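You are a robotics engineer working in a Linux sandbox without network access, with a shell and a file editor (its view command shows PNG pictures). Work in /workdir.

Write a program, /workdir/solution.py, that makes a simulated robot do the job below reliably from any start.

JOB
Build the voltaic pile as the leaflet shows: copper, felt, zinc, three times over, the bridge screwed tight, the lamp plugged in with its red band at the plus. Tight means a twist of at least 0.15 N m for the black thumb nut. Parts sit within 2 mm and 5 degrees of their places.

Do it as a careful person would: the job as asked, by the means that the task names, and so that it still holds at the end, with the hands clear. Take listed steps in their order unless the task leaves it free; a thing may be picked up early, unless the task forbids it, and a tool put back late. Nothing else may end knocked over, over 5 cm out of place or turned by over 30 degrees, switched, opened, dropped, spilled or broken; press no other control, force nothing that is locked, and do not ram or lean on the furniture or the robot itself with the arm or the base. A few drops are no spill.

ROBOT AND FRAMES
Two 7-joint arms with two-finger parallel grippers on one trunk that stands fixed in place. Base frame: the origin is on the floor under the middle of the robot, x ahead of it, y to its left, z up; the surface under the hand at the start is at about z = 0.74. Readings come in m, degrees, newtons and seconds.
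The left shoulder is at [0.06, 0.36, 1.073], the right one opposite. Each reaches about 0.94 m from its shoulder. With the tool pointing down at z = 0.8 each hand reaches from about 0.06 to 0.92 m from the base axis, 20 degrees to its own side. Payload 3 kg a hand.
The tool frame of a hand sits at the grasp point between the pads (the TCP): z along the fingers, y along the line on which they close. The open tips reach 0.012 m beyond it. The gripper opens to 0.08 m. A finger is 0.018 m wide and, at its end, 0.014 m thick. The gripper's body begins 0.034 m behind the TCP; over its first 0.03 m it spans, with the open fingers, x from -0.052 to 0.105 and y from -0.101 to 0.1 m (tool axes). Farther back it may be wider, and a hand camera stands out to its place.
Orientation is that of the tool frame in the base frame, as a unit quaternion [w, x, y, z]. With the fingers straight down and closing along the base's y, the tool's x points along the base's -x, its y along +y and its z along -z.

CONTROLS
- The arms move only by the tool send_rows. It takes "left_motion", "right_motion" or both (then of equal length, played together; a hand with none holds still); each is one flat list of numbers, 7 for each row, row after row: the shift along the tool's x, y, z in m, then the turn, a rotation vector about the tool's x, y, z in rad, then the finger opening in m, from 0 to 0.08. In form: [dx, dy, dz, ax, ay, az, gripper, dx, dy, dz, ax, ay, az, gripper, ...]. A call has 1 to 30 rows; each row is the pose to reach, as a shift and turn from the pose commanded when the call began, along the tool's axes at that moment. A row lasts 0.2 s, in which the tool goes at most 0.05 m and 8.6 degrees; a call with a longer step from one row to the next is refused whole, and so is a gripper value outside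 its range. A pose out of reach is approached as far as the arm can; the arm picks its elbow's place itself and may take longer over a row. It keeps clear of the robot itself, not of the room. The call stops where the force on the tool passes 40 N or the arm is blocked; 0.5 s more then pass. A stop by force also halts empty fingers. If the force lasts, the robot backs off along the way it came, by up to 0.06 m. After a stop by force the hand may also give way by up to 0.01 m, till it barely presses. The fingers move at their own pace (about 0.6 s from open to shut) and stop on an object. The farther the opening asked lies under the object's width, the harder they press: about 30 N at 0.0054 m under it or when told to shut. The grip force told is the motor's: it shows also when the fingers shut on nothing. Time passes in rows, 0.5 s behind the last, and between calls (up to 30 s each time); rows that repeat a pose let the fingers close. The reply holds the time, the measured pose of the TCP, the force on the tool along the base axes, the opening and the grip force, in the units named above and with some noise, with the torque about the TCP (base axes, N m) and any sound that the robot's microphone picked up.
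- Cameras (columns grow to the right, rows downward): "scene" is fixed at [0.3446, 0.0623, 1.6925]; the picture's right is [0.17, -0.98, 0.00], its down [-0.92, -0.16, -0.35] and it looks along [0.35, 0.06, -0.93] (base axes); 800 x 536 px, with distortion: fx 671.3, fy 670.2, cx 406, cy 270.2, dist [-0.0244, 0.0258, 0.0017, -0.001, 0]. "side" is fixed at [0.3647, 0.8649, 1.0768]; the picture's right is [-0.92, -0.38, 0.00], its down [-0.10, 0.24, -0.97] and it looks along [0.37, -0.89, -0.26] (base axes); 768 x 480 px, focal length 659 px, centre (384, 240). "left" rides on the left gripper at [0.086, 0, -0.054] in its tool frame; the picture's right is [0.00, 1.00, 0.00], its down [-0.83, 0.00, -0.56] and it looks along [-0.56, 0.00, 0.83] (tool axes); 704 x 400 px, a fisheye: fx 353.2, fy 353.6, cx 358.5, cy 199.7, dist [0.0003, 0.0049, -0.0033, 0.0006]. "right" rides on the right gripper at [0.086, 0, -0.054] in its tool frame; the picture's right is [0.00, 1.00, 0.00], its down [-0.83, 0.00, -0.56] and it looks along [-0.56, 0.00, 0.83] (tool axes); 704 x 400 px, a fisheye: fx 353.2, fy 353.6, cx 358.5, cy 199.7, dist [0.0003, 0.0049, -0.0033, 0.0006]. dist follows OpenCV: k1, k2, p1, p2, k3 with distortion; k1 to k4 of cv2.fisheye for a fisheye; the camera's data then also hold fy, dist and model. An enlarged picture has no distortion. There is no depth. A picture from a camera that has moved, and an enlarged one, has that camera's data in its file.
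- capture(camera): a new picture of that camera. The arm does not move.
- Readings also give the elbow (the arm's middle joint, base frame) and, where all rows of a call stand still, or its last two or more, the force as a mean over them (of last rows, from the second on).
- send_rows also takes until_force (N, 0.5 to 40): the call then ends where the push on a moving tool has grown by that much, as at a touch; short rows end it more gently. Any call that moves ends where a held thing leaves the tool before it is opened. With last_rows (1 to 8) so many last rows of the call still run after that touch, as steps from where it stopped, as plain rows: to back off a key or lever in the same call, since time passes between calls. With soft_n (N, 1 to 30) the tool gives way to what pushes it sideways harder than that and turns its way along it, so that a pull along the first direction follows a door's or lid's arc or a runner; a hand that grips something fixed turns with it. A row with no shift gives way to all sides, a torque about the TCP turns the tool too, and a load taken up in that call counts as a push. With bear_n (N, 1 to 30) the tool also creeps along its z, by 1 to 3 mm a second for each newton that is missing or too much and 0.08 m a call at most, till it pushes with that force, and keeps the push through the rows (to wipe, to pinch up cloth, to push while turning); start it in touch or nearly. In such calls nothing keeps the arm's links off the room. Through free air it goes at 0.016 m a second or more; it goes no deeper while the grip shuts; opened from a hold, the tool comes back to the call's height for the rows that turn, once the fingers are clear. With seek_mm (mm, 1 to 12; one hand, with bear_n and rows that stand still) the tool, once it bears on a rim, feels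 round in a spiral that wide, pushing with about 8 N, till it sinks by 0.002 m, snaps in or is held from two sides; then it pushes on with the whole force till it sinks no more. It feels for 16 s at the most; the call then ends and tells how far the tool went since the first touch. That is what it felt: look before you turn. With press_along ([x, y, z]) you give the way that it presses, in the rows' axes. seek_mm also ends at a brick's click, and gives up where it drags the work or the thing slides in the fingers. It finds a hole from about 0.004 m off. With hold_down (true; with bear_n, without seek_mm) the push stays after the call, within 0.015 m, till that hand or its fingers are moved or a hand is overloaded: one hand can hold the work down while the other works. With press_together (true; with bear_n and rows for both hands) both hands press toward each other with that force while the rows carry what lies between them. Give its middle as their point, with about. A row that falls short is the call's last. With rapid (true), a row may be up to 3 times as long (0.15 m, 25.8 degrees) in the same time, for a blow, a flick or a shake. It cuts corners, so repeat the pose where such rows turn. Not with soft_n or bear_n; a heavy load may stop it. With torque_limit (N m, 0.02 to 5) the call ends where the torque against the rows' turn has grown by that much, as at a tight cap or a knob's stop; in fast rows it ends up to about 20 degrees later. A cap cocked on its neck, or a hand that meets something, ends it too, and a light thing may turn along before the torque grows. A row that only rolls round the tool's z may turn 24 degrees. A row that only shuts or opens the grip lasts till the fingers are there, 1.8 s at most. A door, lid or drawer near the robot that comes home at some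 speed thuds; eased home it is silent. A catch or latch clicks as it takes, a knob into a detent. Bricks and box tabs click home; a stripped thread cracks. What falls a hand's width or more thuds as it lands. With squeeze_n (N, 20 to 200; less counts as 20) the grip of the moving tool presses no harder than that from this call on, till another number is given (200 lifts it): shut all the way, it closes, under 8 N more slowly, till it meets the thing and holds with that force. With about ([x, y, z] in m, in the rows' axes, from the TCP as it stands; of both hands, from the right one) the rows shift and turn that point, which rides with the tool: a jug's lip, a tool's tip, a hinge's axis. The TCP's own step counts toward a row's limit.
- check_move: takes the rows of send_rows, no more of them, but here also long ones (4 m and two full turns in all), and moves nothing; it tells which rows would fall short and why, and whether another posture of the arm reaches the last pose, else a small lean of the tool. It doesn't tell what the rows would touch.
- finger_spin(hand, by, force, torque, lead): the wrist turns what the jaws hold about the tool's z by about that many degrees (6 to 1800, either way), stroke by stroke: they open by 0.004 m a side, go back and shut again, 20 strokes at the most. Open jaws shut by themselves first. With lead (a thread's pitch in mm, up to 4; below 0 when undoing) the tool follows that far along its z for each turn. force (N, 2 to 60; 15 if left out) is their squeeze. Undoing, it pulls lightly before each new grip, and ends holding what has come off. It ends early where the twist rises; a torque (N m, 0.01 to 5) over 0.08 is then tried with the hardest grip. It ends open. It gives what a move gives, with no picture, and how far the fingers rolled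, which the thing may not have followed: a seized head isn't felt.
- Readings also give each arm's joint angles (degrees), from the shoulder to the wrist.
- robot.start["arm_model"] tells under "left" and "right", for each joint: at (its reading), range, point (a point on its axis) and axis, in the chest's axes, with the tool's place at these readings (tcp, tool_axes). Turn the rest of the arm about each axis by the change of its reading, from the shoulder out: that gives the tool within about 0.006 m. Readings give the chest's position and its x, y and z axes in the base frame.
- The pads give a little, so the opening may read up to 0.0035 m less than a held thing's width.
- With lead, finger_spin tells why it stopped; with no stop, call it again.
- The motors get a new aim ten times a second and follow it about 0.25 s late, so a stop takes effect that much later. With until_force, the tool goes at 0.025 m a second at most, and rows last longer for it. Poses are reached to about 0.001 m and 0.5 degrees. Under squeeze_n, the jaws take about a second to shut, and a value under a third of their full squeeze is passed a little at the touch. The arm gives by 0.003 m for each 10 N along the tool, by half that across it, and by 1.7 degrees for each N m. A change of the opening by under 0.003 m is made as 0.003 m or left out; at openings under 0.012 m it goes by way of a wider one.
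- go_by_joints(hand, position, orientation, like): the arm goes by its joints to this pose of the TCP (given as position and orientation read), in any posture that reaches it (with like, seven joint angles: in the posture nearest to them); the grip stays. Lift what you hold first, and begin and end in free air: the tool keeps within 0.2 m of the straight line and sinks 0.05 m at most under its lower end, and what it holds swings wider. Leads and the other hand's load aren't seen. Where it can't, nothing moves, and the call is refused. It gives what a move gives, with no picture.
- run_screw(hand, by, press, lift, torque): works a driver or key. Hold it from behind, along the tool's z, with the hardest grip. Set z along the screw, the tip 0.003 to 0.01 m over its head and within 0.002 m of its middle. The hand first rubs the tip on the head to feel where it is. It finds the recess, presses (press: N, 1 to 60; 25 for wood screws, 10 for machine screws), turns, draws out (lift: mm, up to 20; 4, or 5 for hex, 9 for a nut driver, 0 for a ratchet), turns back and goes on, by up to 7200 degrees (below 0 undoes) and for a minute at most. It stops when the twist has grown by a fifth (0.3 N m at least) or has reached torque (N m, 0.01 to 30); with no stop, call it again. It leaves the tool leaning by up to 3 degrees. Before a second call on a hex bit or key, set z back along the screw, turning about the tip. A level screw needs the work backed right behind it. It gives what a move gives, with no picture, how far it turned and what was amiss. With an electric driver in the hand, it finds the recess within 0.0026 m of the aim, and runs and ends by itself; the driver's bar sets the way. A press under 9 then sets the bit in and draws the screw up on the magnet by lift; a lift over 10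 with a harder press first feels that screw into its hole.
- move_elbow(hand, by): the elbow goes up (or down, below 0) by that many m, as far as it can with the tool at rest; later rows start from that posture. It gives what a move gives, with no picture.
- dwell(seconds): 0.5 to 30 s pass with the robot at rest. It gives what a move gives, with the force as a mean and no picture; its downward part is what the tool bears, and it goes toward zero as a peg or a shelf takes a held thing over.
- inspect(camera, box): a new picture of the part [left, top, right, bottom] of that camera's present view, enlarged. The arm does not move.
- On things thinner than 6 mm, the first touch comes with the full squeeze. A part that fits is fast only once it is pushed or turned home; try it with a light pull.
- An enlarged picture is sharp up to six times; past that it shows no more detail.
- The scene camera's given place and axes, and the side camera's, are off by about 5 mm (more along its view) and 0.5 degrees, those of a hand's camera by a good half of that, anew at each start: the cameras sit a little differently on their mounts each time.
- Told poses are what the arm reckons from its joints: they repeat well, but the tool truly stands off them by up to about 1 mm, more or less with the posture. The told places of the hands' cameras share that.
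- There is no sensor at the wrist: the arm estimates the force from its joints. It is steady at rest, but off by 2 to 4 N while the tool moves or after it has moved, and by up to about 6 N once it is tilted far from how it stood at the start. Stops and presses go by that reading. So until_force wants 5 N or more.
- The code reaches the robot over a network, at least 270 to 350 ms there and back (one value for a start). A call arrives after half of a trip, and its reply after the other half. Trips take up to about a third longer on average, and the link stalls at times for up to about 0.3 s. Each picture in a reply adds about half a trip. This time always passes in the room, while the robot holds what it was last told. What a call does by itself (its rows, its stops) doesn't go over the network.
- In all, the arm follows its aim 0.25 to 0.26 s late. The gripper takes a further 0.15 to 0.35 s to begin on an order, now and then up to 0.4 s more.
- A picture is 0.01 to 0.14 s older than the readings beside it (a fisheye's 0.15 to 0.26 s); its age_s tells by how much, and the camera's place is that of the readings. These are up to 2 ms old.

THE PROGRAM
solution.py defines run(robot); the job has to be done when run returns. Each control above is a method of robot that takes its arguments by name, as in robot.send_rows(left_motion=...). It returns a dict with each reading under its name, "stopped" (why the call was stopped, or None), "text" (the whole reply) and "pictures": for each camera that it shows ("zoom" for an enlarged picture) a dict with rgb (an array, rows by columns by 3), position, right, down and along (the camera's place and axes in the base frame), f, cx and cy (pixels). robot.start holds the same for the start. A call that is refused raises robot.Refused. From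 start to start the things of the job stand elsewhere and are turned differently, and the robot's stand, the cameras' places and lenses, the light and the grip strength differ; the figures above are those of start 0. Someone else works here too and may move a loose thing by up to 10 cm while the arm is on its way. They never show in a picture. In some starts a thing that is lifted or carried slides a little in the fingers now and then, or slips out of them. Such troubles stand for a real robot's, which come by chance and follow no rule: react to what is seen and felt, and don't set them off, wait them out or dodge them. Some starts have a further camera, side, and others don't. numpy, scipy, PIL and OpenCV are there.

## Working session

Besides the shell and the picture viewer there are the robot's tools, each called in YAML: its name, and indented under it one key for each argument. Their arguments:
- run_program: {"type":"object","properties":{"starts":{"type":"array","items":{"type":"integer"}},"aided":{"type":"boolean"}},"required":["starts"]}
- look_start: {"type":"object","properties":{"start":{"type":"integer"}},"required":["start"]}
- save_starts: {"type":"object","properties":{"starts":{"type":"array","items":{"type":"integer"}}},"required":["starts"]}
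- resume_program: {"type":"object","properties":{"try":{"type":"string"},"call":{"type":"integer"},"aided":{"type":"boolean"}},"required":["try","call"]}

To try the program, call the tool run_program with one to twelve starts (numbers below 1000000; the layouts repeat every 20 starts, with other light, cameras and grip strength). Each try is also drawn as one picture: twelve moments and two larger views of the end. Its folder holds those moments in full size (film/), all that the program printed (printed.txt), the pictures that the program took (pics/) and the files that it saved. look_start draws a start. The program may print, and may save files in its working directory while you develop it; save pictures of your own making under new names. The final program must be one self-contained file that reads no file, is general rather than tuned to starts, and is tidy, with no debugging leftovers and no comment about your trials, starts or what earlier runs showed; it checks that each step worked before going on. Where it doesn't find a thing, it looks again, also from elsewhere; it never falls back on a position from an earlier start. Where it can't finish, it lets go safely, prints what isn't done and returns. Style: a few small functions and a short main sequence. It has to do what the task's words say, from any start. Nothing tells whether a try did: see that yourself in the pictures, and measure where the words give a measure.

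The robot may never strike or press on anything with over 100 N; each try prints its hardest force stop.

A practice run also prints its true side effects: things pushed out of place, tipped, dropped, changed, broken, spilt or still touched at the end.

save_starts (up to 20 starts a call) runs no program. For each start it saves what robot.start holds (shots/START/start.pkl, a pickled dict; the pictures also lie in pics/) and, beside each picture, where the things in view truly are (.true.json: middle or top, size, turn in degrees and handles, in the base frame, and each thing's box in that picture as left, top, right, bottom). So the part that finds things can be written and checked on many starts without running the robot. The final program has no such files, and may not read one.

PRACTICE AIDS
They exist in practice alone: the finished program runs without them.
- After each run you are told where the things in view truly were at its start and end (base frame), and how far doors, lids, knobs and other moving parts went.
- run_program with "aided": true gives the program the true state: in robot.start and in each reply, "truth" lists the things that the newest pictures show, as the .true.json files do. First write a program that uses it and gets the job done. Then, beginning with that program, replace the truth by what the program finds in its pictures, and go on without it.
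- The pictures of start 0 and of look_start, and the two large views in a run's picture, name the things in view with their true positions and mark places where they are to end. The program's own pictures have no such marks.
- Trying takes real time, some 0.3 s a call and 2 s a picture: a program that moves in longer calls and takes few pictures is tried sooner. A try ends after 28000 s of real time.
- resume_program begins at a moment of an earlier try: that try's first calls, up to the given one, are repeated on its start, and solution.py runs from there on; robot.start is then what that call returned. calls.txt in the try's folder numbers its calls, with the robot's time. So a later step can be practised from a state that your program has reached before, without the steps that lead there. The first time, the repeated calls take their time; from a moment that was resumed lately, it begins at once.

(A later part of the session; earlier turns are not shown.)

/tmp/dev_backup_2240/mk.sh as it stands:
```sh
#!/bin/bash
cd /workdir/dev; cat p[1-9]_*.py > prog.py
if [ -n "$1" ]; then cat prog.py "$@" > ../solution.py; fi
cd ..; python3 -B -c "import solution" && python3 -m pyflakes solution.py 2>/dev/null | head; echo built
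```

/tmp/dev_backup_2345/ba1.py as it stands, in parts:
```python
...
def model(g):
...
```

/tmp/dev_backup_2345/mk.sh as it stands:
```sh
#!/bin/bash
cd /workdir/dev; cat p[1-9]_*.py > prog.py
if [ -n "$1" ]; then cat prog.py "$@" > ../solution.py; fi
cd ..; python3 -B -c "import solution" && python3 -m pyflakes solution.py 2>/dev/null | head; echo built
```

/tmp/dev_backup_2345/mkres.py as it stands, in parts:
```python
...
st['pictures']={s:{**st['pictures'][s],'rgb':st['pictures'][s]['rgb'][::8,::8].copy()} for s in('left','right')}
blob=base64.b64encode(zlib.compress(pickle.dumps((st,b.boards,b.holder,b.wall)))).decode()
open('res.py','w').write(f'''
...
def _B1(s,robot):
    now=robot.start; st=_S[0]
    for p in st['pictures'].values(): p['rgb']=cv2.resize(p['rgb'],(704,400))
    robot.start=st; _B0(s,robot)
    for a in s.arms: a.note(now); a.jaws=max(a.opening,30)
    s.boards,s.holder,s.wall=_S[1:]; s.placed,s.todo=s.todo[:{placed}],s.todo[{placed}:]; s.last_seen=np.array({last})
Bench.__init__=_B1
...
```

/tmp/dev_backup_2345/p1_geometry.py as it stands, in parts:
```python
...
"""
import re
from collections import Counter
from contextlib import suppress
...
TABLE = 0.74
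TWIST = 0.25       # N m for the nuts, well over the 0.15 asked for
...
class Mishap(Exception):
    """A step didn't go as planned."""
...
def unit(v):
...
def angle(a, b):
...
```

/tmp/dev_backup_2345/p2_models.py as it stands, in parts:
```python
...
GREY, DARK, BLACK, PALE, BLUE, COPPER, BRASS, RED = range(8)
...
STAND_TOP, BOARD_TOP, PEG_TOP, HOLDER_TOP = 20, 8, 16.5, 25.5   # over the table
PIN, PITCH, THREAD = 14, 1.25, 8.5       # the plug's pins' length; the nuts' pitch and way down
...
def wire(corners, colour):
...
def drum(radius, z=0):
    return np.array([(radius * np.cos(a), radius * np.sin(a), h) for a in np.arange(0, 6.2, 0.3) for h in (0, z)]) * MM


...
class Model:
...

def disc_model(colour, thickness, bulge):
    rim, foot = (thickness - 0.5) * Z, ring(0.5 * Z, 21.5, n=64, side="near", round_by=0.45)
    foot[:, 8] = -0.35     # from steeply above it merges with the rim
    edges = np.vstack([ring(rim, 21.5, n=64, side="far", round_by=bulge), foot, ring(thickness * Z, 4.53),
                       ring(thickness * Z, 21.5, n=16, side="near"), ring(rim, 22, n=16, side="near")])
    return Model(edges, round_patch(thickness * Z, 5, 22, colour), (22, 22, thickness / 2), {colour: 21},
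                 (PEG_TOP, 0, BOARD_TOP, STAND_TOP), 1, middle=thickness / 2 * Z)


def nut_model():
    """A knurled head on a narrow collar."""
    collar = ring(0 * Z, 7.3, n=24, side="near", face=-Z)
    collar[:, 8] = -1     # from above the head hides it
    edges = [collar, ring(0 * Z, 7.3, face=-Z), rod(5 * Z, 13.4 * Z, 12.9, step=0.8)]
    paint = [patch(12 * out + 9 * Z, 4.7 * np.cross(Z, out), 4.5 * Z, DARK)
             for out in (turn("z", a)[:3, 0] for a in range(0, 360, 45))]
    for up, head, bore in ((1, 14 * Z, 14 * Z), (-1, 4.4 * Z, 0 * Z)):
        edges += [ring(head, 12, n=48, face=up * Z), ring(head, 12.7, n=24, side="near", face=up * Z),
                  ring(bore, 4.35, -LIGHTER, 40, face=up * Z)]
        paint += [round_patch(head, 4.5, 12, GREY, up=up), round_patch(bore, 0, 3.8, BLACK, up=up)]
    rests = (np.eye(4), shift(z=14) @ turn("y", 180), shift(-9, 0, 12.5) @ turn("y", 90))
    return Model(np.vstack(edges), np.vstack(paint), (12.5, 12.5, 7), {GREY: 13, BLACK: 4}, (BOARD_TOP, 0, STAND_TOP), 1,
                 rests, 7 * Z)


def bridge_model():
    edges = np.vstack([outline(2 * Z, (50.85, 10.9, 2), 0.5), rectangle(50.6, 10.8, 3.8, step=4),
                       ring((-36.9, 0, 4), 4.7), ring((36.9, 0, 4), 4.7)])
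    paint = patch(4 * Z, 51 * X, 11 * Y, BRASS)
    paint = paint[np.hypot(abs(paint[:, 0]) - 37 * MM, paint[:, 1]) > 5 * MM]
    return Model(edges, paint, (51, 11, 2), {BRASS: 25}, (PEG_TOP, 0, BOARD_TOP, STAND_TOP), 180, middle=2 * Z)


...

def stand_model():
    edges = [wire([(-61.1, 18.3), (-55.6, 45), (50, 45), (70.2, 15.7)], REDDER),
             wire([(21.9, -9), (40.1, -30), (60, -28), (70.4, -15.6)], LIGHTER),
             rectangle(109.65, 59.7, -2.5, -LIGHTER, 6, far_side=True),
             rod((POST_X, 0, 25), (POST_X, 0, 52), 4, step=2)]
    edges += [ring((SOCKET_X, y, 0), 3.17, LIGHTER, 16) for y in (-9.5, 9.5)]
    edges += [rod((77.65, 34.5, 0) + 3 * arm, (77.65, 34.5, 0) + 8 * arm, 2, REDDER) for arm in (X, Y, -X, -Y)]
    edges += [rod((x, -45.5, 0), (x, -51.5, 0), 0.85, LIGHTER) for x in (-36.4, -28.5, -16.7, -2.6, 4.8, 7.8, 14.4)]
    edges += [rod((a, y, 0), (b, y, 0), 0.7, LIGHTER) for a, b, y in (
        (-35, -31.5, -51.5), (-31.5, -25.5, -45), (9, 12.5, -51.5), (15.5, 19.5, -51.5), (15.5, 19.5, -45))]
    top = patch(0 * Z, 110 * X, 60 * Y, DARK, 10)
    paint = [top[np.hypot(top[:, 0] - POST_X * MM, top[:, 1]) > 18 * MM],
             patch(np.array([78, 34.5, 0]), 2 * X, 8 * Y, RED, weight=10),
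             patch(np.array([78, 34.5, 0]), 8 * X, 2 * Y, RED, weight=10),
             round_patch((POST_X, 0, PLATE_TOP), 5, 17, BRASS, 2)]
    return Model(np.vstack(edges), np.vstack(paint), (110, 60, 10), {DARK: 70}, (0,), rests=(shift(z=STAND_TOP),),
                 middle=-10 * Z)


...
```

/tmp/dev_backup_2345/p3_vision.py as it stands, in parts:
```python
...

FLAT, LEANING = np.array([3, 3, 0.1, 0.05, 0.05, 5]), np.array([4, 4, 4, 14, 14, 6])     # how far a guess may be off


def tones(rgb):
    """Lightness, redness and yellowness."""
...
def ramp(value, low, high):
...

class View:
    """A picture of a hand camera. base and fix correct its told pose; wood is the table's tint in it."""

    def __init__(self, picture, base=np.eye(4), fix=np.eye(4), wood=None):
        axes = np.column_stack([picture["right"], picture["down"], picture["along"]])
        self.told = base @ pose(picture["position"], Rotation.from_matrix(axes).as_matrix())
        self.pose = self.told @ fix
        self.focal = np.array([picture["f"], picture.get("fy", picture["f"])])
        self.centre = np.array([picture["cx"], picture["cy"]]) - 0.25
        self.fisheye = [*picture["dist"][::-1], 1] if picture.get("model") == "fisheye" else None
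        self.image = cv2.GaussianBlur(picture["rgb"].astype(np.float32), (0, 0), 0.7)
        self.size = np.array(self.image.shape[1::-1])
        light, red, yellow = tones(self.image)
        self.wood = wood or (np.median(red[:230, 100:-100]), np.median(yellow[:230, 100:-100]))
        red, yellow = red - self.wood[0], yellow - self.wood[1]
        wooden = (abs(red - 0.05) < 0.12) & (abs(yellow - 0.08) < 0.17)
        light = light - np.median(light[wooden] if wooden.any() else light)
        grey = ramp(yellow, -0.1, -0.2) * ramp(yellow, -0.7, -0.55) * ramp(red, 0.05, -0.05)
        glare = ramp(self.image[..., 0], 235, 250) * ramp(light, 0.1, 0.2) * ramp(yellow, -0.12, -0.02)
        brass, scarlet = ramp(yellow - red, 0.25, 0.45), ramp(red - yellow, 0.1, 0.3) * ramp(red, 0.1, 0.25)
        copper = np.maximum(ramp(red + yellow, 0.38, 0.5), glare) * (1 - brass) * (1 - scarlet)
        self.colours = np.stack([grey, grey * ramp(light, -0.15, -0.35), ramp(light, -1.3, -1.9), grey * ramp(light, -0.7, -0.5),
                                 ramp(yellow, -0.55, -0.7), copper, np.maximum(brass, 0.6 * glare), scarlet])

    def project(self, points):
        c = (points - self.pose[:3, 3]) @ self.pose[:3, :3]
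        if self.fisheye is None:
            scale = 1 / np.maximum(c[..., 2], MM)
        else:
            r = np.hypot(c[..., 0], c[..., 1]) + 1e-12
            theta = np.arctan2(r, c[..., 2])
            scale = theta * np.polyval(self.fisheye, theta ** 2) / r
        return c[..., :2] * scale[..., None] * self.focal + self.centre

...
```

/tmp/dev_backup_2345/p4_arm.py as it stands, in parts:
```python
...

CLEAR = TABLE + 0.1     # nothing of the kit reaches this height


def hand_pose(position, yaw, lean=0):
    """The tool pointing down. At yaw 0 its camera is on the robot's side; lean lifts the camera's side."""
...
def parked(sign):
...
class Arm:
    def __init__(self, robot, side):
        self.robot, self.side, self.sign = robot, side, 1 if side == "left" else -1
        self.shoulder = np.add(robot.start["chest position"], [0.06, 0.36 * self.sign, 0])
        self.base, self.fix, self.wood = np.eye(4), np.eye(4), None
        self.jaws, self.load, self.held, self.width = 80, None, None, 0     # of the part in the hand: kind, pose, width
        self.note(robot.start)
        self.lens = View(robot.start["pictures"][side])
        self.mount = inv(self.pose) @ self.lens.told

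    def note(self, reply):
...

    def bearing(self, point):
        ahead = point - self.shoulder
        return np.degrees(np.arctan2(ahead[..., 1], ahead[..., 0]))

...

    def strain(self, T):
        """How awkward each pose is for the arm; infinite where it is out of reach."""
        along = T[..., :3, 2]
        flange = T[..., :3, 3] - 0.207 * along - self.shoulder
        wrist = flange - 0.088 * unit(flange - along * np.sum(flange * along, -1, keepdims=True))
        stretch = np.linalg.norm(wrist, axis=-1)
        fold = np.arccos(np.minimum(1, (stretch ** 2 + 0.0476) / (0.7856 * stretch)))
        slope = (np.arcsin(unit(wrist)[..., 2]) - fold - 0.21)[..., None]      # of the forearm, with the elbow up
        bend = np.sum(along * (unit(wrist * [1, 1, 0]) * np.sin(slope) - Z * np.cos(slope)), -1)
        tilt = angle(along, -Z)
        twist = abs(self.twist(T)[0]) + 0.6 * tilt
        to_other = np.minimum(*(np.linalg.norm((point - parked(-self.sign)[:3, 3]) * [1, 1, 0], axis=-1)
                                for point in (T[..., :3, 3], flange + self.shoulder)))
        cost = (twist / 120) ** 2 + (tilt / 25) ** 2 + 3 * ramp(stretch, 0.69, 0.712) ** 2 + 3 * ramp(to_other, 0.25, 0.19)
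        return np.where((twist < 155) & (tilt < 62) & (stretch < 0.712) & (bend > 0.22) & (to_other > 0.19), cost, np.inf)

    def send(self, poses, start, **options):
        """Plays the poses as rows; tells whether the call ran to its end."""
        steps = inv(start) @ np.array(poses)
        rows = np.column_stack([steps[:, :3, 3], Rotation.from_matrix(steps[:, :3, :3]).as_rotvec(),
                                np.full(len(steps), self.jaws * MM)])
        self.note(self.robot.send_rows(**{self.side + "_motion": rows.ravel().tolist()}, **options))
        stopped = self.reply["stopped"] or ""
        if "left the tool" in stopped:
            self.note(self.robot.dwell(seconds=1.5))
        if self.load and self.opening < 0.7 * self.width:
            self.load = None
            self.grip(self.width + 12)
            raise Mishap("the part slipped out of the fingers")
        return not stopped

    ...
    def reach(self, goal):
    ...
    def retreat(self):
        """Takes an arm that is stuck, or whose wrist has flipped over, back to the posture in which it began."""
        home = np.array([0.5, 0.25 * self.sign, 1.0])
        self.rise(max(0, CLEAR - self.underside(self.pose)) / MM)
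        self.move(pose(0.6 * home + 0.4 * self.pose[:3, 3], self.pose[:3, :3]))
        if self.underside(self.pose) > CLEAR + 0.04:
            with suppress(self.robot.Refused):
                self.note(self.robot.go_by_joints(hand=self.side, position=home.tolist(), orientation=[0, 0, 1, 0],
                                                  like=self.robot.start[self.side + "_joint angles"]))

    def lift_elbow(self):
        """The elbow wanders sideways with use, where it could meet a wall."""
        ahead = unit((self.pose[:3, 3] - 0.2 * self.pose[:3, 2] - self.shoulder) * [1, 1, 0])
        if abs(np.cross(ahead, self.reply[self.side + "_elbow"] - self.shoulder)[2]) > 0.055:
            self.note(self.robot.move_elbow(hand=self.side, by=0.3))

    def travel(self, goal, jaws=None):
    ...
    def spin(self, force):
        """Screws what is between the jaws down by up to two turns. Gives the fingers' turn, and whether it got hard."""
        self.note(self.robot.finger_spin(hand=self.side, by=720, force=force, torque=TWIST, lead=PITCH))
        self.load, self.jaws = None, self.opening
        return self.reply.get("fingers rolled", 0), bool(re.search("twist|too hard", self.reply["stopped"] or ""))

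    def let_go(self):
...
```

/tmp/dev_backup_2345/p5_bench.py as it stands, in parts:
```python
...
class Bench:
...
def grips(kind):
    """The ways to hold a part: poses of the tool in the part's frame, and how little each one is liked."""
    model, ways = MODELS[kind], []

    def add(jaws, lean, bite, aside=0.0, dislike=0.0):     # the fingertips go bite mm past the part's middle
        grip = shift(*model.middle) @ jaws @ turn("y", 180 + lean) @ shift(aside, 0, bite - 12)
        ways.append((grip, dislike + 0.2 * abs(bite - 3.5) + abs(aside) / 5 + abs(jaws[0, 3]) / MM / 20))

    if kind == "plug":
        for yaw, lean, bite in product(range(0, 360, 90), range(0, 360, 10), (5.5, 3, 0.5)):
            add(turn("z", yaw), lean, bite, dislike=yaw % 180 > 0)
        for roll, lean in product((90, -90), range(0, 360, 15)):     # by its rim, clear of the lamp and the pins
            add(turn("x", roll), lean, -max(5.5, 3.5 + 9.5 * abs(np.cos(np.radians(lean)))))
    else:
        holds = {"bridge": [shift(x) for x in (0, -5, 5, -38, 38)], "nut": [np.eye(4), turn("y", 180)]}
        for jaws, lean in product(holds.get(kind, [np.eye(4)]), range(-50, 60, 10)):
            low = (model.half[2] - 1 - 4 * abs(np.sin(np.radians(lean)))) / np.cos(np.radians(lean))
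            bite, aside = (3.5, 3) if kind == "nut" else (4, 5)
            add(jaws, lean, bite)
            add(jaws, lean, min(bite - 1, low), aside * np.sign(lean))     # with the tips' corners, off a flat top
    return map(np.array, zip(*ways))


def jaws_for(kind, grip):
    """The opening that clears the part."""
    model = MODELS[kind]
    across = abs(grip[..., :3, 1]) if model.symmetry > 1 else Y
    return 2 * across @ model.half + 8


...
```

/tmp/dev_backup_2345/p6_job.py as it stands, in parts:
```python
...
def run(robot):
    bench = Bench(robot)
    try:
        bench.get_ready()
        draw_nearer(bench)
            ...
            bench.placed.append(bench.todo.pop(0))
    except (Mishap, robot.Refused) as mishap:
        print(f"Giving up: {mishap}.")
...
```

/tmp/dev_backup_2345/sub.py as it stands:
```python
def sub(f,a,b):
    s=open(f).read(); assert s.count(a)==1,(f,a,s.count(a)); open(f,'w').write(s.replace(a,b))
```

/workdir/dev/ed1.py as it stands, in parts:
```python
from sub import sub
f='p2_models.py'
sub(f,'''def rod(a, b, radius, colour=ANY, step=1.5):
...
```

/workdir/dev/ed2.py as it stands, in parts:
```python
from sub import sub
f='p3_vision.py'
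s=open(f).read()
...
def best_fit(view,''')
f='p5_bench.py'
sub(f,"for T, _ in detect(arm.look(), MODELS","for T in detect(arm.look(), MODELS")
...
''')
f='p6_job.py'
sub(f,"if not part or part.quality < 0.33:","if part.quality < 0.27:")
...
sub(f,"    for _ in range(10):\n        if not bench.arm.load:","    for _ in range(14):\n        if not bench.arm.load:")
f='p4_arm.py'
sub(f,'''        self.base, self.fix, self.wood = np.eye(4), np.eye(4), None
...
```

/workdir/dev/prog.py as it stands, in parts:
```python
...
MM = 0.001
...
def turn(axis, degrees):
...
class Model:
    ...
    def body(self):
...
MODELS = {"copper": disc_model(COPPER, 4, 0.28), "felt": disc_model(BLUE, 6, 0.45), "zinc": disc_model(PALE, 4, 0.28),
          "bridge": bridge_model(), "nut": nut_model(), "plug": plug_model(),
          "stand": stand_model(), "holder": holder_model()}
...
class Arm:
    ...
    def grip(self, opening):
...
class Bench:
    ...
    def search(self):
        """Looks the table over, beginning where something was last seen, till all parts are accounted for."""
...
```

View /workdir/runs/047_start32/film.png

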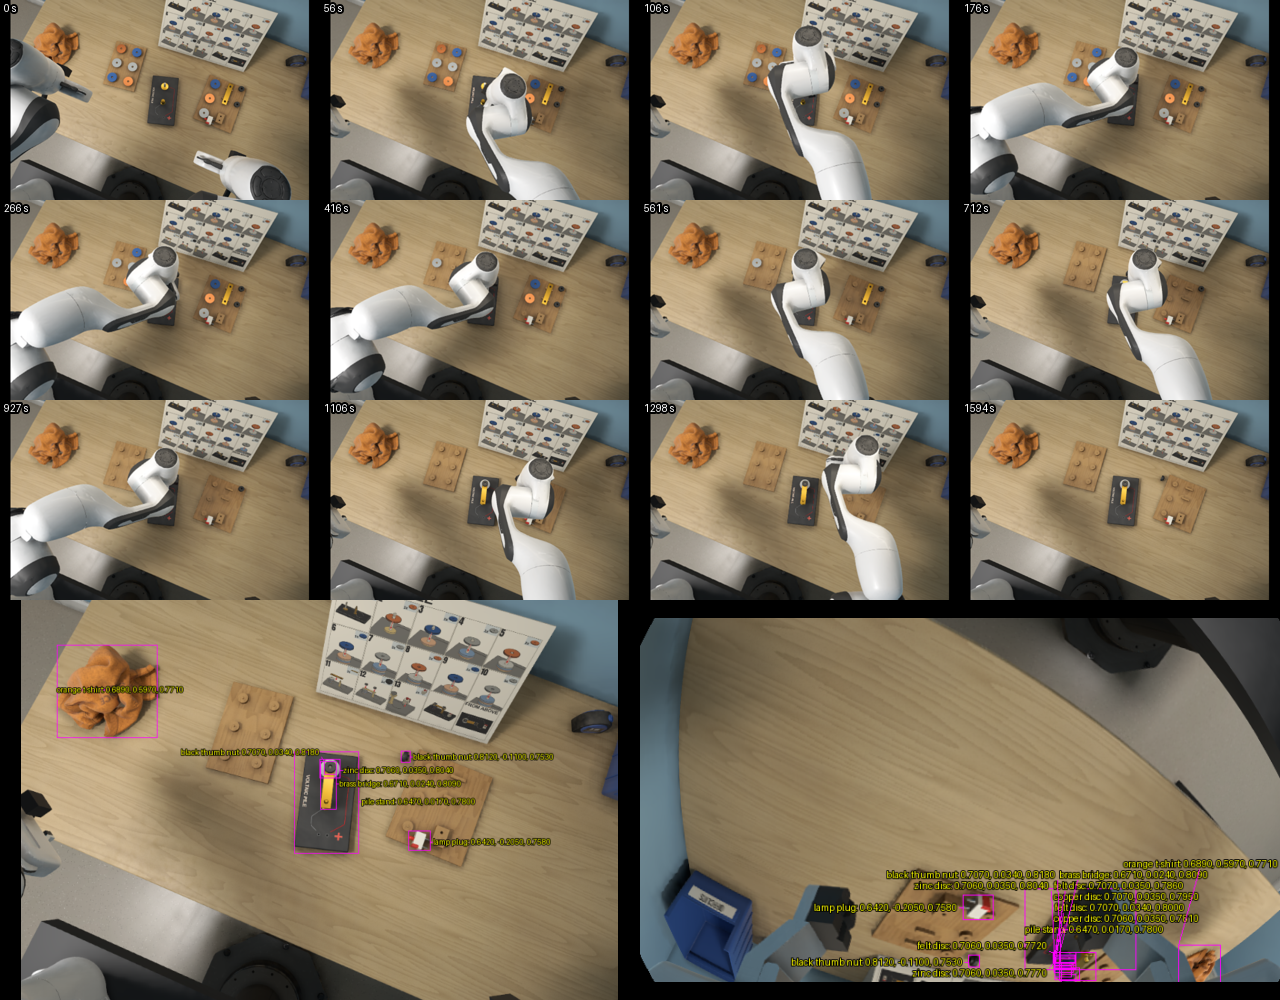

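```bash
cd /workdir/dev; export OMP_NUM_THREADS=1; python3 mc.py 12,9,4,17 nut; cat > ed3.py <<'EOF'
from sub import sub
sub('p5_bench.py','''            add(jaws, lean, min(bite - 1, low), aside * np.sign(lean))     # with the tips' corners, off a flat top
''','''            add(jaws, lean, min(bite - 1, low), aside * np.sign(lean))     # with the tips' corners, off a flat top
    if kind == "nut":
        for roll, bite in product((90, -90), (7, 3)):     # by its faces
            add(turn("x", roll), 0, bite, dislike=2)
''')
sub('p5_bench.py','''    model = MODELS[kind]
    across = abs(grip[..., :3, 1]) if model.symmetry > 1 else Y
    return 2 * across @ model.half + 8
''','''    return np.ptp(grip[..., :3, 1] @ MODELS[kind].body().T, axis=-1) / MM + 8
''')
EOF
python3 ed3.py; ./mk.sh dbg.py drop.py; python3 mc.py 12,9,4,17 nut
```

```text
nut 12 {(True, 0): 195, (False, 0): 55} 5
nut 9 {(True, 0): 211, (False, 0): 39} 5
nut 4 {(False, 0): 56, (True, 0): 194} 5
nut 17 {(True, 0): 201, (False, 0): 49} 5
built
nut 12 {(True, 0): 225, (False, 0): 25} 6
nut 9 {(True, 0): 234, (False, 0): 16} 5
nut 4 {(True, 0): 230, (False, 0): 20} 6
nut 17 {(True, 0): 232, (False, 0): 18} 6
```

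View /workdir/v/a.png

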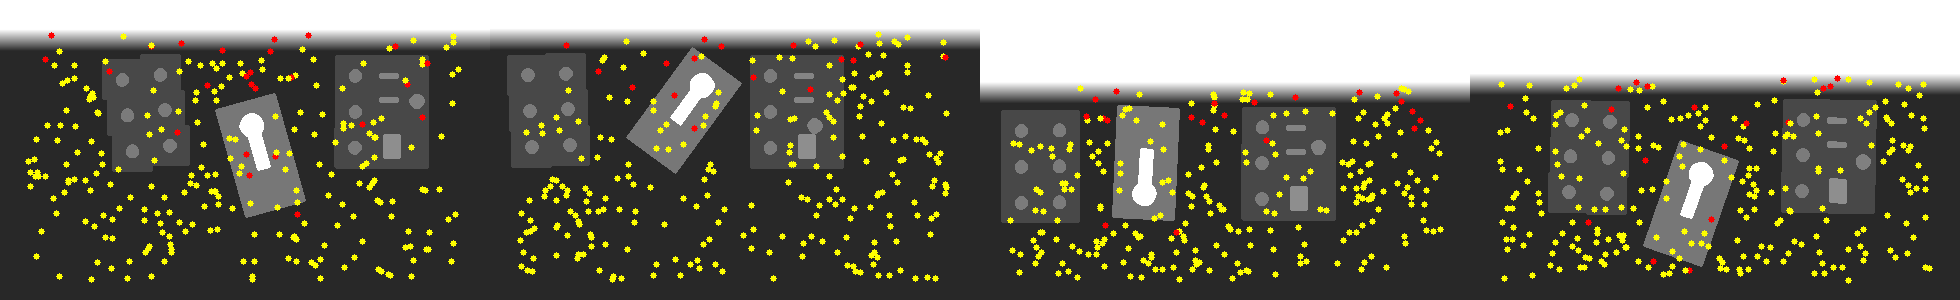

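```bash
cd /workdir/dev; export OMP_NUM_THREADS=1; sed -i 's/(st,b.boards,b.holder,b.wall)/(st,b.boards,b.holder,b.wall,b.pegs)/; s/s.boards,s.holder,s.wall=_S/s.boards,s.holder,s.wall,s.pegs=_S/' mkres.py; python3 mkres.py 12 11 0.8 -0.11; ./mk.sh dbg.py res.py; sed -n '440,450p' ../runs/047_start32/calls.txt; sed -n '/436 1130s/,/445 1146/p' ../runs/047_start32/log.txt | cut -c1-220
```

```text
built
440 1137.6 s send_rows
441 1140.6 s send_rows
442 1142.9 s go_by_joints
443 1146.1 s send_rows
444 1146.4 s inspect
445 1148.8 s inspect
446 1157.7 s send_rows
447 1158.0 s inspect
448 1164.1 s send_rows
449 1164.4 s inspect
450 1170.5 s send_rows
[436 1130s]   fit pick_up nut [ 729.1 -131.6  760.5] y89.8 t90.0 q0.00 p0.00 d [-0.1 -1.3  8.   0.  -0.  -0. ]
[436 1130s] PRINT Step 12: the nut is no longer where it was.
[437 1133s] R travel<watch [ 729.1 -118.3  855.1] F [0.0, -0.3, 1.3] o 33.2 0.0     E-186
[438 1135s] R travel<watch [ 736.8 -120.9  891.2] F [0.3, 0.2, 0.4] o 80.0 0.0     E-222
[439 1136s] R travel<watch [ 736.8 -122.   894.7] F [0.1, 1.1, -0.6] o 80.0 0.0     E-223
[440 1138s] R retreat<travel [ 736.8 -121.9  894.7] F [0.0, 0.9, -0.5] o 80.0 0.0     E-223
[441 1141s] R retreat<travel [ 594.5 -197.8  958. ] F [-0.3, -0.1, 1.9] o 80.0 0.0     E-251
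[442 1143s] R retreat<travel [ 499.6 -250.  1000. ] F [0.2, 0.5, 0.4] o 80.0 0.0 {'position': [0.5, -0.25, 1.0], 'orientation': [0, 0, 1, 0], 'like': [7.9, -21.1, 6.7, 139.3, 2.7, 61.7, 13.0]}    E-335
[443 1146s] R travel<watch [ 751.4 -133.7  941.5] F [0.0, 0.4, 1.2] o 80.0 0.1     E-282
[445 1146s]   fit scan nut [ 811.4 -117.4  752.5] y88.2 t90.0 q0.61 p0.82 d [-0.1 -0.1  0.   0.  -0.  -1.5]
```

resume_program:
  try: "047_start32"
  call: 445

```text
start 32: the program ran to its end; ended at 1664 s after 155 calls; force stops 0; side effects: none; picture: runs/048_start32/film.png
truly, at the start (base frame, m): pile stand middle [0.648, 0.018, 0.78], turned -164.0 degrees; copper disc middle [0.799, 0.294, 0.759], turned -82.0 degrees; felt disc middle [0.656, 0.274, 0.76], turned -82.0 degrees; zinc disc middle [0.663, -0.171, 0.759], turned -91.0 degrees; copper disc middle [0.667, 0.199, 0.759], turned -82.0 degrees; felt disc middle [0.807, -0.172, 0.76], turned -90.0 degrees; zinc disc middle [0.738, 0.209, 0.759], turned -82.0 degrees; copper disc middle [0.735, -0.172, 0.759], turned -90.0 degrees; felt disc middle [0.809, 0.218, 0.76], turned -82.0 degrees; zinc disc middle [0.728, 0.284, 0.759], turned -82.0 degrees; brass bridge middle [0.785, -0.24, 0.759], turned 0.0 degrees; black thumb nut middle [0.832, -0.29, 0.755], turned -121.0 degrees; black thumb nut middle [0.756, -0.295, 0.755], turned 116.0 degrees; lamp plug middle [0.642, -0.205, 0.758], turned 58.0 degrees; disc board middle [0.733, 0.246, 0.75], turned -82.0 degrees; fittings board middle [0.735, -0.225, 0.753], turned -90.0 degrees
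truly, at the end (base frame, m): pile stand middle [0.647, 0.017, 0.78], turned -164.0 degrees; copper disc middle [0.706, 0.035, 0.767], turned -101.0 degrees; felt disc middle [0.706, 0.034, 0.772], turned -75.0 degrees; zinc disc middle [0.706, 0.034, 0.777], turned -78.0 degrees; copper disc middle [0.706, 0.035, 0.781], turned -102.0 degrees; felt disc middle [0.706, 0.034, 0.8], turned -51.0 degrees; zinc disc middle [0.706, 0.035, 0.791], turned -92.0 degrees; copper disc middle [0.706, 0.035, 0.795], turned 0.0 degrees; felt disc middle [0.706, 0.035, 0.786], turned -108.0 degrees; zinc disc middle [0.706, 0.035, 0.804], turned -100.0 degrees; brass bridge middle [0.671, 0.024, 0.809], turned 16.0 degrees; black thumb nut middle [0.635, 0.014, 0.818], turned -93.0 degrees; black thumb nut middle [0.706, 0.034, 0.818], turned 135.0 degrees; lamp plug middle [0.572, -0.004, 0.771], turned -164.0 degrees; orange t-shirt middle [0.689, 0.597, 0.771], its own corners (two of the hem, then the upper outer ends) [[0.721, 0.608, 0.749], [0.695, 0.615, 0.741], [0.631, 0.683, 0.741], [0.716, 0.497, 0.742]], the middle of its top edge [0.645, 0.58, 0.742], 21% lying open
The pile is built.
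```

```bash
cd /workdir; grep -c "retreat" runs/04[5-8]*/log.txt; grep -B4 -m1 "retreat" runs/047_start*/log.txt | cut -c1-200; grep -v "travel<" runs/048_start32/log.txt | sed -n '/step 12/,/step 13/p' | cut -c1-170 | head -50
```

```text
runs/045_start130/log.txt:0
runs/045_start131/log.txt:0
runs/045_start134/log.txt:0
runs/045_start136/log.txt:0
runs/046_start120/log.txt:0
runs/046_start121/log.txt:0
runs/046_start122/log.txt:0
runs/046_start123/log.txt:0
runs/046_start124/log.txt:0
runs/046_start125/log.txt:0
runs/046_start126/log.txt:0
runs/046_start127/log.txt:0
runs/047_start28/log.txt:0
runs/047_start29/log.txt:0
runs/047_start32/log.txt:3
runs/047_start33/log.txt:0
runs/047_start35/log.txt:0
runs/047_start37/log.txt:0
runs/048_start32/log.txt:0
runs/047_start32/log.txt-[436 1130s] PRINT Step 12: the nut is no longer where it was.
runs/047_start32/log.txt-[437 1133s] R travel<watch [ 729.1 -118.3  855.1] F [0.0, -0.3, 1.3] o 33.2 0.0     E-186
runs/047_start32/log.txt-[438 1135s] R travel<watch [ 736.8 -120.9  891.2] F [0.3, 0.2, 0.4] o 80.0 0.0     E-222
runs/047_start32/log.txt-[439 1136s] R travel<watch [ 736.8 -122.   894.7] F [0.1, 1.1, -0.6] o 80.0 0.0     E-223
runs/047_start32/log.txt:[440 1138s] R retreat<travel [ 736.8 -121.9  894.7] F [0.0, 0.9, -0.5] o 80.0 0.0     E-223
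[46 1243s] ==== step 12 nut
[49 1249s]   fit pick_up nut [ 811.4 -117.7  752.6] y88.0 t90.0 q0.56 p0.81 d [-0.1 -0.   0.1  0.  -0.  -0.2]
[50 1255s] R close_on<pick_up [ 811.6 -110.5  786.8] F [0.5, -0.4, 0.9] o 22.0 0.0 {'until_force': 15}    E-260
[51 1258s] R close_on<pick_up [ 812.1 -110.6  761.5] F [0.7, -0.2, 1.8] o 22.0 0.0 {'until_force': 8}    E-259
[52 1259s] R grip<close_on [ 812.1 -110.6  761.8] F [0.9, -0.4, 2.0] o 14.0 43.4     E-259
[53 1262s] R close_on<pick_up [ 811.3 -110.4  780.9] F [0.6, -0.2, -1.5] o 14.0 44.1     E-260
[53 1262s] STOP nut table [411.2  28.4 761.8] y29.9 t178.6
[57 1271s]   fit check_load nut [413.5  22.7 802.7] y-60.1 t89.9 q0.81 p0.81 d [-0.8  0.2  0.7  0.1  0.2 -0.1]
[57 1271s]   fit check_load nut [413.6  22.7 802.8] y-60.0 t90.1 q0.81 p0.82 d [ 0.  0.  0.  0.  0. -0.]
[59 1278s] R lay_down<advance [411.9  28.2 761. ] F [0.1, -2.1, 5.2] o 14.0 43.9 {'until_force': 6}    E-209
[60 1280s] R grip<let_go [411.9  28.3 759.3] F [0.3, -2.0, 1.5] o 24.0 0.1     E-208
[66 1291s]   fit pick_up nut [417.2  23.6 753.7] y120.5 t91.2 q0.66 p0.95 d [ 2.7  1.4  1.4 -0.9 -0.7  0.2]
[67 1296s] R close_on<pick_up [408.8  37.9 781.8] F [1.1, -1.9, 2.8] o 33.0 0.0 {'until_force': 15}    E-144
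[68 1298s] R close_on<pick_up [409.   37.9 757.4] F [1.4, -0.6, 3.2] o 33.0 0.0 {'until_force': 8}    E-136
[69 1300s] R grip<close_on [409.1  37.9 757.5] F [1.4, -0.6, 3.2] o 24.2 43.9     E-136
[70 1303s] R close_on<pick_up [409.1  37.6 776.8] F [-0.2, -0.6, 0.1] o 24.2 43.6     E-143
[70 1303s] STOP nut table [410.9  29.1 756.8] y135.0 t149.9
[75 1312s]   fit check_load nut [410.7  29.1 786.8] y133.9 t10.8 q0.53 p0.82 d [ 0.6 -0.7 -2.1 -0.2 -0.8 -1. ]
[75 1312s]   fit check_load nut [410.7  29.2 786.9] y134.9 t10.1 q0.45 p0.81 d [ 0.   0.1  0.1  0.  -0.   0. ]
[77 1319s] R lay_down<advance [411.   29.7 759.9] F [-0.4, 0.4, 1.2] o 24.2 44.3 {'until_force': 6}    E-324
[78 1320s] R grip<let_go [411.   29.7 759.9] F [-0.4, 0.4, 1.3] o 34.2 0.0     E-324
[80 1325s] R lift_elbow<travel [410.4  30.1 854.7] F [1.0, 0.1, -0.5] o 34.2 0.0 {'by': 0.3}    E-271
[82 1331s] L lift_elbow<travel [381.7 441.  999.7] F [-1.0, 0.7, -0.8] o 79.6 0.1 {'by': 0.3}    E412
[85 1336s]   fit pick_up nut [412.2  28.7 740. ] y2.5 t0.0 q0.65 p0.88 d [ 1.6 -1.4 -0.   0.   0.  -0.5]
[86 1342s] L close_on<pick_up [412.2  29.2 780.8] F [0.6, 1.6, 1.0] o 33.0 0.0 {'until_force': 15}    E218
[87 1345s] L close_on<pick_up [412.6  29.  755.9] F [1.0, 0.0, -0.4] o 33.0 0.0 {'until_force': 8}    E207
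[88 1347s] L grip<close_on [412.4  28.7 755.9] F [1.4, -0.7, 0.9] o 24.4 43.6     E208
[89 1349s] L close_on<pick_up [412.3  28.7 775.7] F [0.6, 1.5, -0.6] o 24.4 44.3     E217
[89 1349s] STOP nut seat [635.4  14.1 826.1] y-73.9 t179.9
[92 1355s]   fit check_load nut [635.3  15.1 860.3] y-74.2 t0.7 q0.77 p0.96 d [ 0.1  1.4  0.4  0.9  0.1 -0. ]
[92 1355s]   fit check_load nut [635.6  14.1 859.8] y-74.2 t0.2 q0.79 p0.95 d [ 0.3 -1.  -0.5  0.   0.   0. ]
[93 1355s]   fit check_stand stand [647.3  17.1 760. ] y-163.7 t0.0 q0.66 p0.75 d [ 0.4 -0.3  0.   0.  -0.   0.2]
[94 1359s] L approach<screw_on [635.6  13.1 850. ] F [1.9, 1.1, -0.6] o 24.4 44.0 {'until_force': 12}    E214
[95 1361s] L approach<screw_on [635.7  13.8 838.3] F [0.7, 0.2, -0.2] o 24.4 44.1 {'until_force': 12}    E209
[96 1363s] L screw_on<advance [635.6  13.3 834. ] F [0.3, 0.6, 0.9] o 24.4 44.2 {'until_force': 6} stopped in row 6 (left hand): the force on the tool changed by as much 
[97 1415s] L spin<tighten [635.5  14.  831.5] F [0.9, 0.6, -0.5] o 38.8 0.1 {'by': 720, 'force': 15, 'torque': 0.25, 'lead': 1.25}   720.0 E245
[98 1417s] L tighten<screw_on [635.4  14.  831.5] F [1.3, 0.4, -0.8] o 38.8 0.1 {'until_force': 10}    E244
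[99 1471s] L spin<tighten [635.1  13.9 829.3] F [0.0, 0.2, -0.2] o 38.8 0.1 {'by': 720, 'force': 15, 'torque': 0.25, 'lead': 1.25}   720.0 E255
[100 1473s] L tighten<screw_on [635.5  13.3 829.1] F [0.8, 0.5, -1.5] o 38.8 0.1 {'until_force': 10}    E254
[101 1524s] L spin<tighten [634.7  13.5 826.8] F [0.9, 0.2, -1.1] o 38.6 0.1 {'by': 720, 'force': 15, 'torque': 0.25, 'lead': 1.25} the twist at the wrist rose to the tor
[102 1527s] L tighten<screw_on [635.7  13.4 826.6] F [-0.1, 1.4, -0.5] o 38.6 0.0 {'until_force': 10}    E257
[103 1539s] L spin<tighten [635.4  13.  826.5] F [0.2, 0.0, -1.1] o 38.2 0.1 {'by': 720, 'force': 40, 'torque': 0.25, 'lead': 1.25} the twist at the wrist rose to the tor
[104 1541s] L tighten<screw_on [635.4  12.8 827.3] F [1.5, 2.0, -1.3] o 38.2 0.1 {'until_force': 10}    E257
[105 1553s] L spin<tighten [635.3  13.1 827.4] F [-0.7, 1.0, -1.5] o 38.2 0.0 {'by': 720, 'force': 40, 'torque': 0.25, 'lead': 1.25} the twist at the wrist rose to the to
[106 1555s] L is_seated<attempt [635.2  13.2 875.8] F [0.4, 1.9, -1.6] o 38.2 0.0     E264
[107 1555s]   fit is_seated nut [635.3  13.7 811.1] y-163.7 t0.5 q0.92 p0.94 d [-0.5 -0.1  0.6  0.4  0.1  0. ]
[107 1555s] ==== step 13 plug
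```

```bash
cd /workdir/dev; export OMP_NUM_THREADS=1; cat > ed4.py <<'EOF'
from sub import sub
# models: say what the numbers are
sub('p2_models.py','''def stand_model():
    edges = [wire(''','''def stand_model():
    """Its two wires, far rim, post, sockets, plus sign and lettering."""
    edges = [wire(''')
sub('p2_models.py','''def disc_model(colour, thickness, bulge):
''','''def disc_model(colour, thickness, bulge):
    """A washer whose rim is rounded by bulge."""
''')
sub('p2_models.py','''def bridge_model():
''','''def bridge_model():
    """A flat strip with a hole near each end."""
''')
sub('p2_models.py','''    return Model(np.vstack(edges), np.vstack(paint), (12.5, 12.5, 7), {GREY: 13, BLACK: 4}, (BOARD_TOP, 0, STAND_TOP), 1,
                 rests, 7 * Z)''','''    return Model(np.vstack(edges), np.vstack(paint), (12.5, 12.5, 7), {GREY: 13, BLACK: 4},
                 (BOARD_TOP, 0, STAND_TOP), 1, rests, 7 * Z)''')
sub('p2_models.py','''    return np.array([(radius * np.cos(a), radius * np.sin(a), h) for a in np.arange(0, 6.2, 0.3) for h in (0, z)]) * MM
''','''    return np.array([(radius * np.cos(a), radius * np.sin(a), h) for a in np.arange(0, 6.2, 0.3) for h in (0, z)]) * MM
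''')
# vision: colour classes on their own
sub('p3_vision.py','''class View:
''','''def colour_classes(light, red, yellow):
    """How much each pixel looks like each colour class; redness and yellowness are counted from the table's."""
    wooden = (abs(red - 0.05) < 0.12) & (abs(yellow - 0.08) < 0.17)
    light = light - np.median(light[wooden] if wooden.any() else light)
    grey = ramp(yellow, -0.1, -0.2) * ramp(yellow, -0.7, -0.55) * ramp(red, 0.05, -0.05)
    glare = clipped * ramp(light, 0.1, 0.2) * ramp(yellow, -0.12, -0.02)
    brass, scarlet = ramp(yellow - red, 0.25, 0.45), ramp(red - yellow, 0.1, 0.3) * ramp(red, 0.1, 0.25)
    copper = np.maximum(ramp(red + yellow, 0.38, 0.5), glare) * (1 - brass) * (1 - scarlet)
    return np.stack([grey, grey * ramp(light, -0.15, -0.35), ramp(light, -1.3, -1.9), grey * ramp(light, -0.7, -0.5),
                     ramp(yellow, -0.55, -0.7), copper, np.maximum(brass, 0.6 * glare), scarlet])


class View:
'''.replace('''def colour_classes(light, red, yellow):
    """How much each pixel looks like each colour class; redness and yellowness are counted from the table's."""
''','''def colour_classes(rgb, wood):
    """How much each pixel looks like each colour class, judged against the table's tint."""
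    light, red, yellow = tones(rgb)
    red, yellow = red - wood[0], yellow - wood[1]
''').replace('clipped *','ramp(rgb[..., 0], 235, 250) *'))
s=open('p3_vision.py').read()
a=s.index("        light, red, yellow = tones(self.image)\n"); b=s.index("    def project(")
s=s[:a]+'''        self.wood = wood or tuple(np.median(tone) for tone in tones(self.image[:230, 100:-100])[1:])
        self.colours = colour_classes(self.image, self.wood)

'''+s[b:]
open('p3_vision.py','w').write(s)
sub('p3_vision.py','''FLAT, LEANING = np.array([3, 3, 0.1, 0.05, 0.05, 5]), np.array([4, 4, 4, 14, 14, 6])     # how far a guess may be off
''','''FLAT = np.array([3, 3, 0.1, 0.05, 0.05, 5])     # how far a guess may be off, in mm and degrees, for a thing lying flat
LEANING = np.array([4, 4, 4, 14, 14, 6])        # and for one that leans
''')
# arm: one door to the robot
sub('p4_arm.py','''    def bearing(self, point):''','''    def do(self, control, **arguments):
        """Calls one of the robot's controls. Gives the reason why it stopped early, if it did."""
        try:
            self.note(control(**arguments))
        except self.robot.Refused as refusal:
            raise Mishap(f"the robot refused a move ({refusal})") from refusal
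        return self.reply["stopped"] or ""

    def bearing(self, point):''')
sub('p4_arm.py','''        self.note(self.robot.send_rows(**{self.side + "_motion": rows.ravel().tolist()}, **options))
        stopped = self.reply["stopped"] or ""
        if "left the tool" in stopped:
            self.note(self.robot.dwell(seconds=1.5))
''','''        stopped = self.do(self.robot.send_rows, **{self.side + "_motion": rows.ravel().tolist()}, **options)
        if "left the tool" in stopped:
            self.do(self.robot.dwell, seconds=1.5)
''')
sub('p4_arm.py','''            with suppress(self.robot.Refused):
                self.note(self.robot.go_by_joints(hand=self.side, position=home.tolist(), orientation=[0, 0, 1, 0],
                                                  like=self.robot.start[self.side + "_joint angles"]))
''','''            self.do(self.robot.go_by_joints, hand=self.side, position=home.tolist(), orientation=[0, 0, 1, 0],
                    like=self.robot.start[self.side + "_joint angles"])
''')
sub('p4_arm.py','''            self.note(self.robot.move_elbow(hand=self.side, by=0.3))
''','''            self.do(self.robot.move_elbow, hand=self.side, by=0.3)
''')
sub('p4_arm.py','''        """The elbow wanders sideways with use, where it could meet a wall."""
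''','''        """Brings an elbow that has swung out sideways back up, away from the room's walls."""
''')
sub('p4_arm.py','''        """Screws what is between the jaws down by up to two turns. Gives the fingers' turn, and whether it got hard."""
        self.note(self.robot.finger_spin(hand=self.side, by=720, force=force, torque=TWIST, lead=PITCH))
        self.load, self.jaws = None, self.opening
        return self.reply.get("fingers rolled", 0), bool(re.search("twist|too hard", self.reply["stopped"] or ""))
''','''        """Screws the nut between the jaws down by up to two turns. Gives the fingers' turn and whether it got hard."""
        stopped = self.do(self.robot.finger_spin, hand=self.side, by=720, force=force, torque=TWIST, lead=PITCH)
        self.load, self.jaws = None, self.opening
        return self.reply.get("fingers rolled", 0), "twist" in stopped or "too hard" in stopped
''')
sub('p1_geometry.py','import re\n','')
sub('p4_arm.py','''        self.jaws, self.load, self.held, self.width = 80, None, None, 0     # of the part in the hand: kind, pose, width
''','''        self.jaws = 80                                       # the opening asked for, mm
        self.load, self.held, self.width = None, None, 0     # the kind, pose and width of the part in the hand
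''')
sub('p4_arm.py','''    def strain(self, T):
        """How awkward each pose is for the arm; infinite where it is out of reach."""
        along = T[..., :3, 2]
        flange = T[..., :3, 3] - 0.207 * along - self.shoulder
        wrist = flange - 0.088 * unit(flange - along * np.sum(flange * along, -1, keepdims=True))
        stretch = np.linalg.norm(wrist, axis=-1)
        fold = np.arccos(np.minimum(1, (stretch ** 2 + 0.0476) / (0.7856 * stretch)))
        slope = (np.arcsin(unit(wrist)[..., 2]) - fold - 0.21)[..., None]      # of the forearm, with the elbow up
        bend = np.sum(along * (unit(wrist * [1, 1, 0]) * np.sin(slope) - Z * np.cos(slope)), -1)
        tilt = angle(along, -Z)
        twist = abs(self.twist(T)[0]) + 0.6 * tilt
        to_other = np.minimum(*(np.linalg.norm((point - parked(-self.sign)[:3, 3]) * [1, 1, 0], axis=-1)
                                for point in (T[..., :3, 3], flange + self.shoulder)))
        cost = (twist / 120) ** 2 + (tilt / 25) ** 2 + 3 * ramp(stretch, 0.69, 0.712) ** 2 + 3 * ramp(to_other, 0.25, 0.19)
        return np.where((twist < 155) & (tilt < 62) & (stretch < 0.712) & (bend > 0.22) & (to_other > 0.19), cost, np.inf)
''','''    def posture(self, T):
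        """With the elbow up: the wrist's distance from the shoulder, and the sine of its bend against the forearm."""
        along = T[..., :3, 2]
        flange = T[..., :3, 3] - HAND * along - self.shoulder
        wrist = flange - WRIST_OFFSET * unit(flange - along * np.sum(flange * along, -1, keepdims=True))
        stretch = np.linalg.norm(wrist, axis=-1)
        fold = np.arccos(np.minimum(1, (stretch ** 2 + FOREARM ** 2 - UPPER_ARM ** 2) / (2 * FOREARM * stretch)))
        slope = (np.arcsin(unit(wrist)[..., 2]) - fold - FOREARM_CRANK)[..., None]
        return stretch, np.sum(along * (unit(wrist * [1, 1, 0]) * np.sin(slope) - Z * np.cos(slope)), -1)

    def strain(self, T):
        """How awkward each pose is for the arm; infinite where it is out of reach or too near the other hand."""
        stretch, bend = self.posture(T)
        tilt = angle(T[..., :3, 2], -Z)
        twist = abs(self.twist(T)[0]) + 0.6 * tilt
        to_other = np.minimum(*(np.linalg.norm((point - parked(-self.sign)[:3, 3])[..., :2], axis=-1)
                                for point in (T[..., :3, 3], T[..., :3, 3] - HAND * T[..., :3, 2])))
        possible = (twist < 155) & (tilt < 62) & (stretch < 0.712) & (bend > 0.22) & (to_other > 0.19)
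        near_limits = ramp(stretch, 0.69, 0.712) ** 2 + ramp(to_other, 0.25, 0.19)
        return np.where(possible, (twist / 120) ** 2 + (tilt / 25) ** 2 + 3 * near_limits, np.inf)
''')
sub('p4_arm.py','''CLEAR = TABLE + 0.1     # nothing of the kit reaches this height
''','''CLEAR = TABLE + 0.1     # nothing of the kit reaches this height
UPPER_ARM, FOREARM, WRIST_OFFSET, HAND = 0.3266, 0.3928, 0.088, 0.207     # lengths
FOREARM_CRANK = 0.21    # rad between the forearm's axis and the line from the elbow to the wrist
''')
sub('p6_job.py','''    except (Mishap, robot.Refused) as mishap:''','''    except (Mishap, robot.Refused) as mishap:''')
EOF
python3 ed4.py; ./mk.sh dbg.py; awk 'length>120 {print FILENAME": "FNR": "$0}' p[1-6]_*.py
```

```text
built
p4_arm.py: 22:               (38, 66, 0, 5, -76), (74, 74, 0, 13, -61), (84, 84, 0, 13, -54), (94, 94, 0, 13, -47), (102, 102, 0, 13, -57),
p5_bench.py: 15:         return np.hypot(*(a.centre(self.pose) - b.centre(other.pose))[:2]) < 0.7 * (min(a.half[:2]) + min(b.half[:2])) * MM
p5_bench.py: 91:                 T, share = best_fit(arm.look_at(MODELS["stand"], T), MODELS["stand"], T, np.array([3, 3, 3, 1, 1, 2]), enough=0.5)
p5_bench.py: 113:         relief, spots = self.relief(), [np.array([x, y * arm.sign, TABLE]) for x in (0.47, 0.41) for y in (0.2, 0.1, 0.3)]
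p5_bench.py: 118:         """The arm that best reaches that point over the stand's middle line, and its pose with the jaws across the line."""
p5_bench.py: 146:                 known = [part for part in self.loose if part.kind == kind and apart(part.pose, T) < 6 and part.quality > 0.6]
p5_bench.py: 176:                 self.boards += [carry(foot @ shift(-50, 15), block(111, 91, BOARD_TOP)), carry(self.holder, block(15, 22))]
p5_bench.py: 241:         tips = (0, 10, -10) if step.kind == "nut" else (0,)     # set down so tipped, a nut falls onto its side or collar
p5_bench.py: 242:         self.turns = np.array([turn("z", a) @ turn("y", tip) for tip in tips for a in range(0, 360, max(model.symmetry, 15))])
p5_bench.py: 251:             places = [T @ turn("z", a) @ rest for T, rest in product(free[:1], model.rests) for a in model.turnings(rest, 30)]
p5_bench.py: 271:         failures = [(np.linalg.norm(hands[..., :3, 3] - T[:3, 3], axis=-1) < 0.02) & (angle(hands[..., :3, 0], T[:3, 0]) < 25)
p6_job.py: 126:         room = bench.relief().room(np.array([shift(z=-depth) @ hand for depth in depths]), hand_shape(arm.opening + 6))[0]
p6_job.py: 139:     """Runs the nut down, lightly at first, till the full twist has twice failed to turn it. Tells whether it came to that."""
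```

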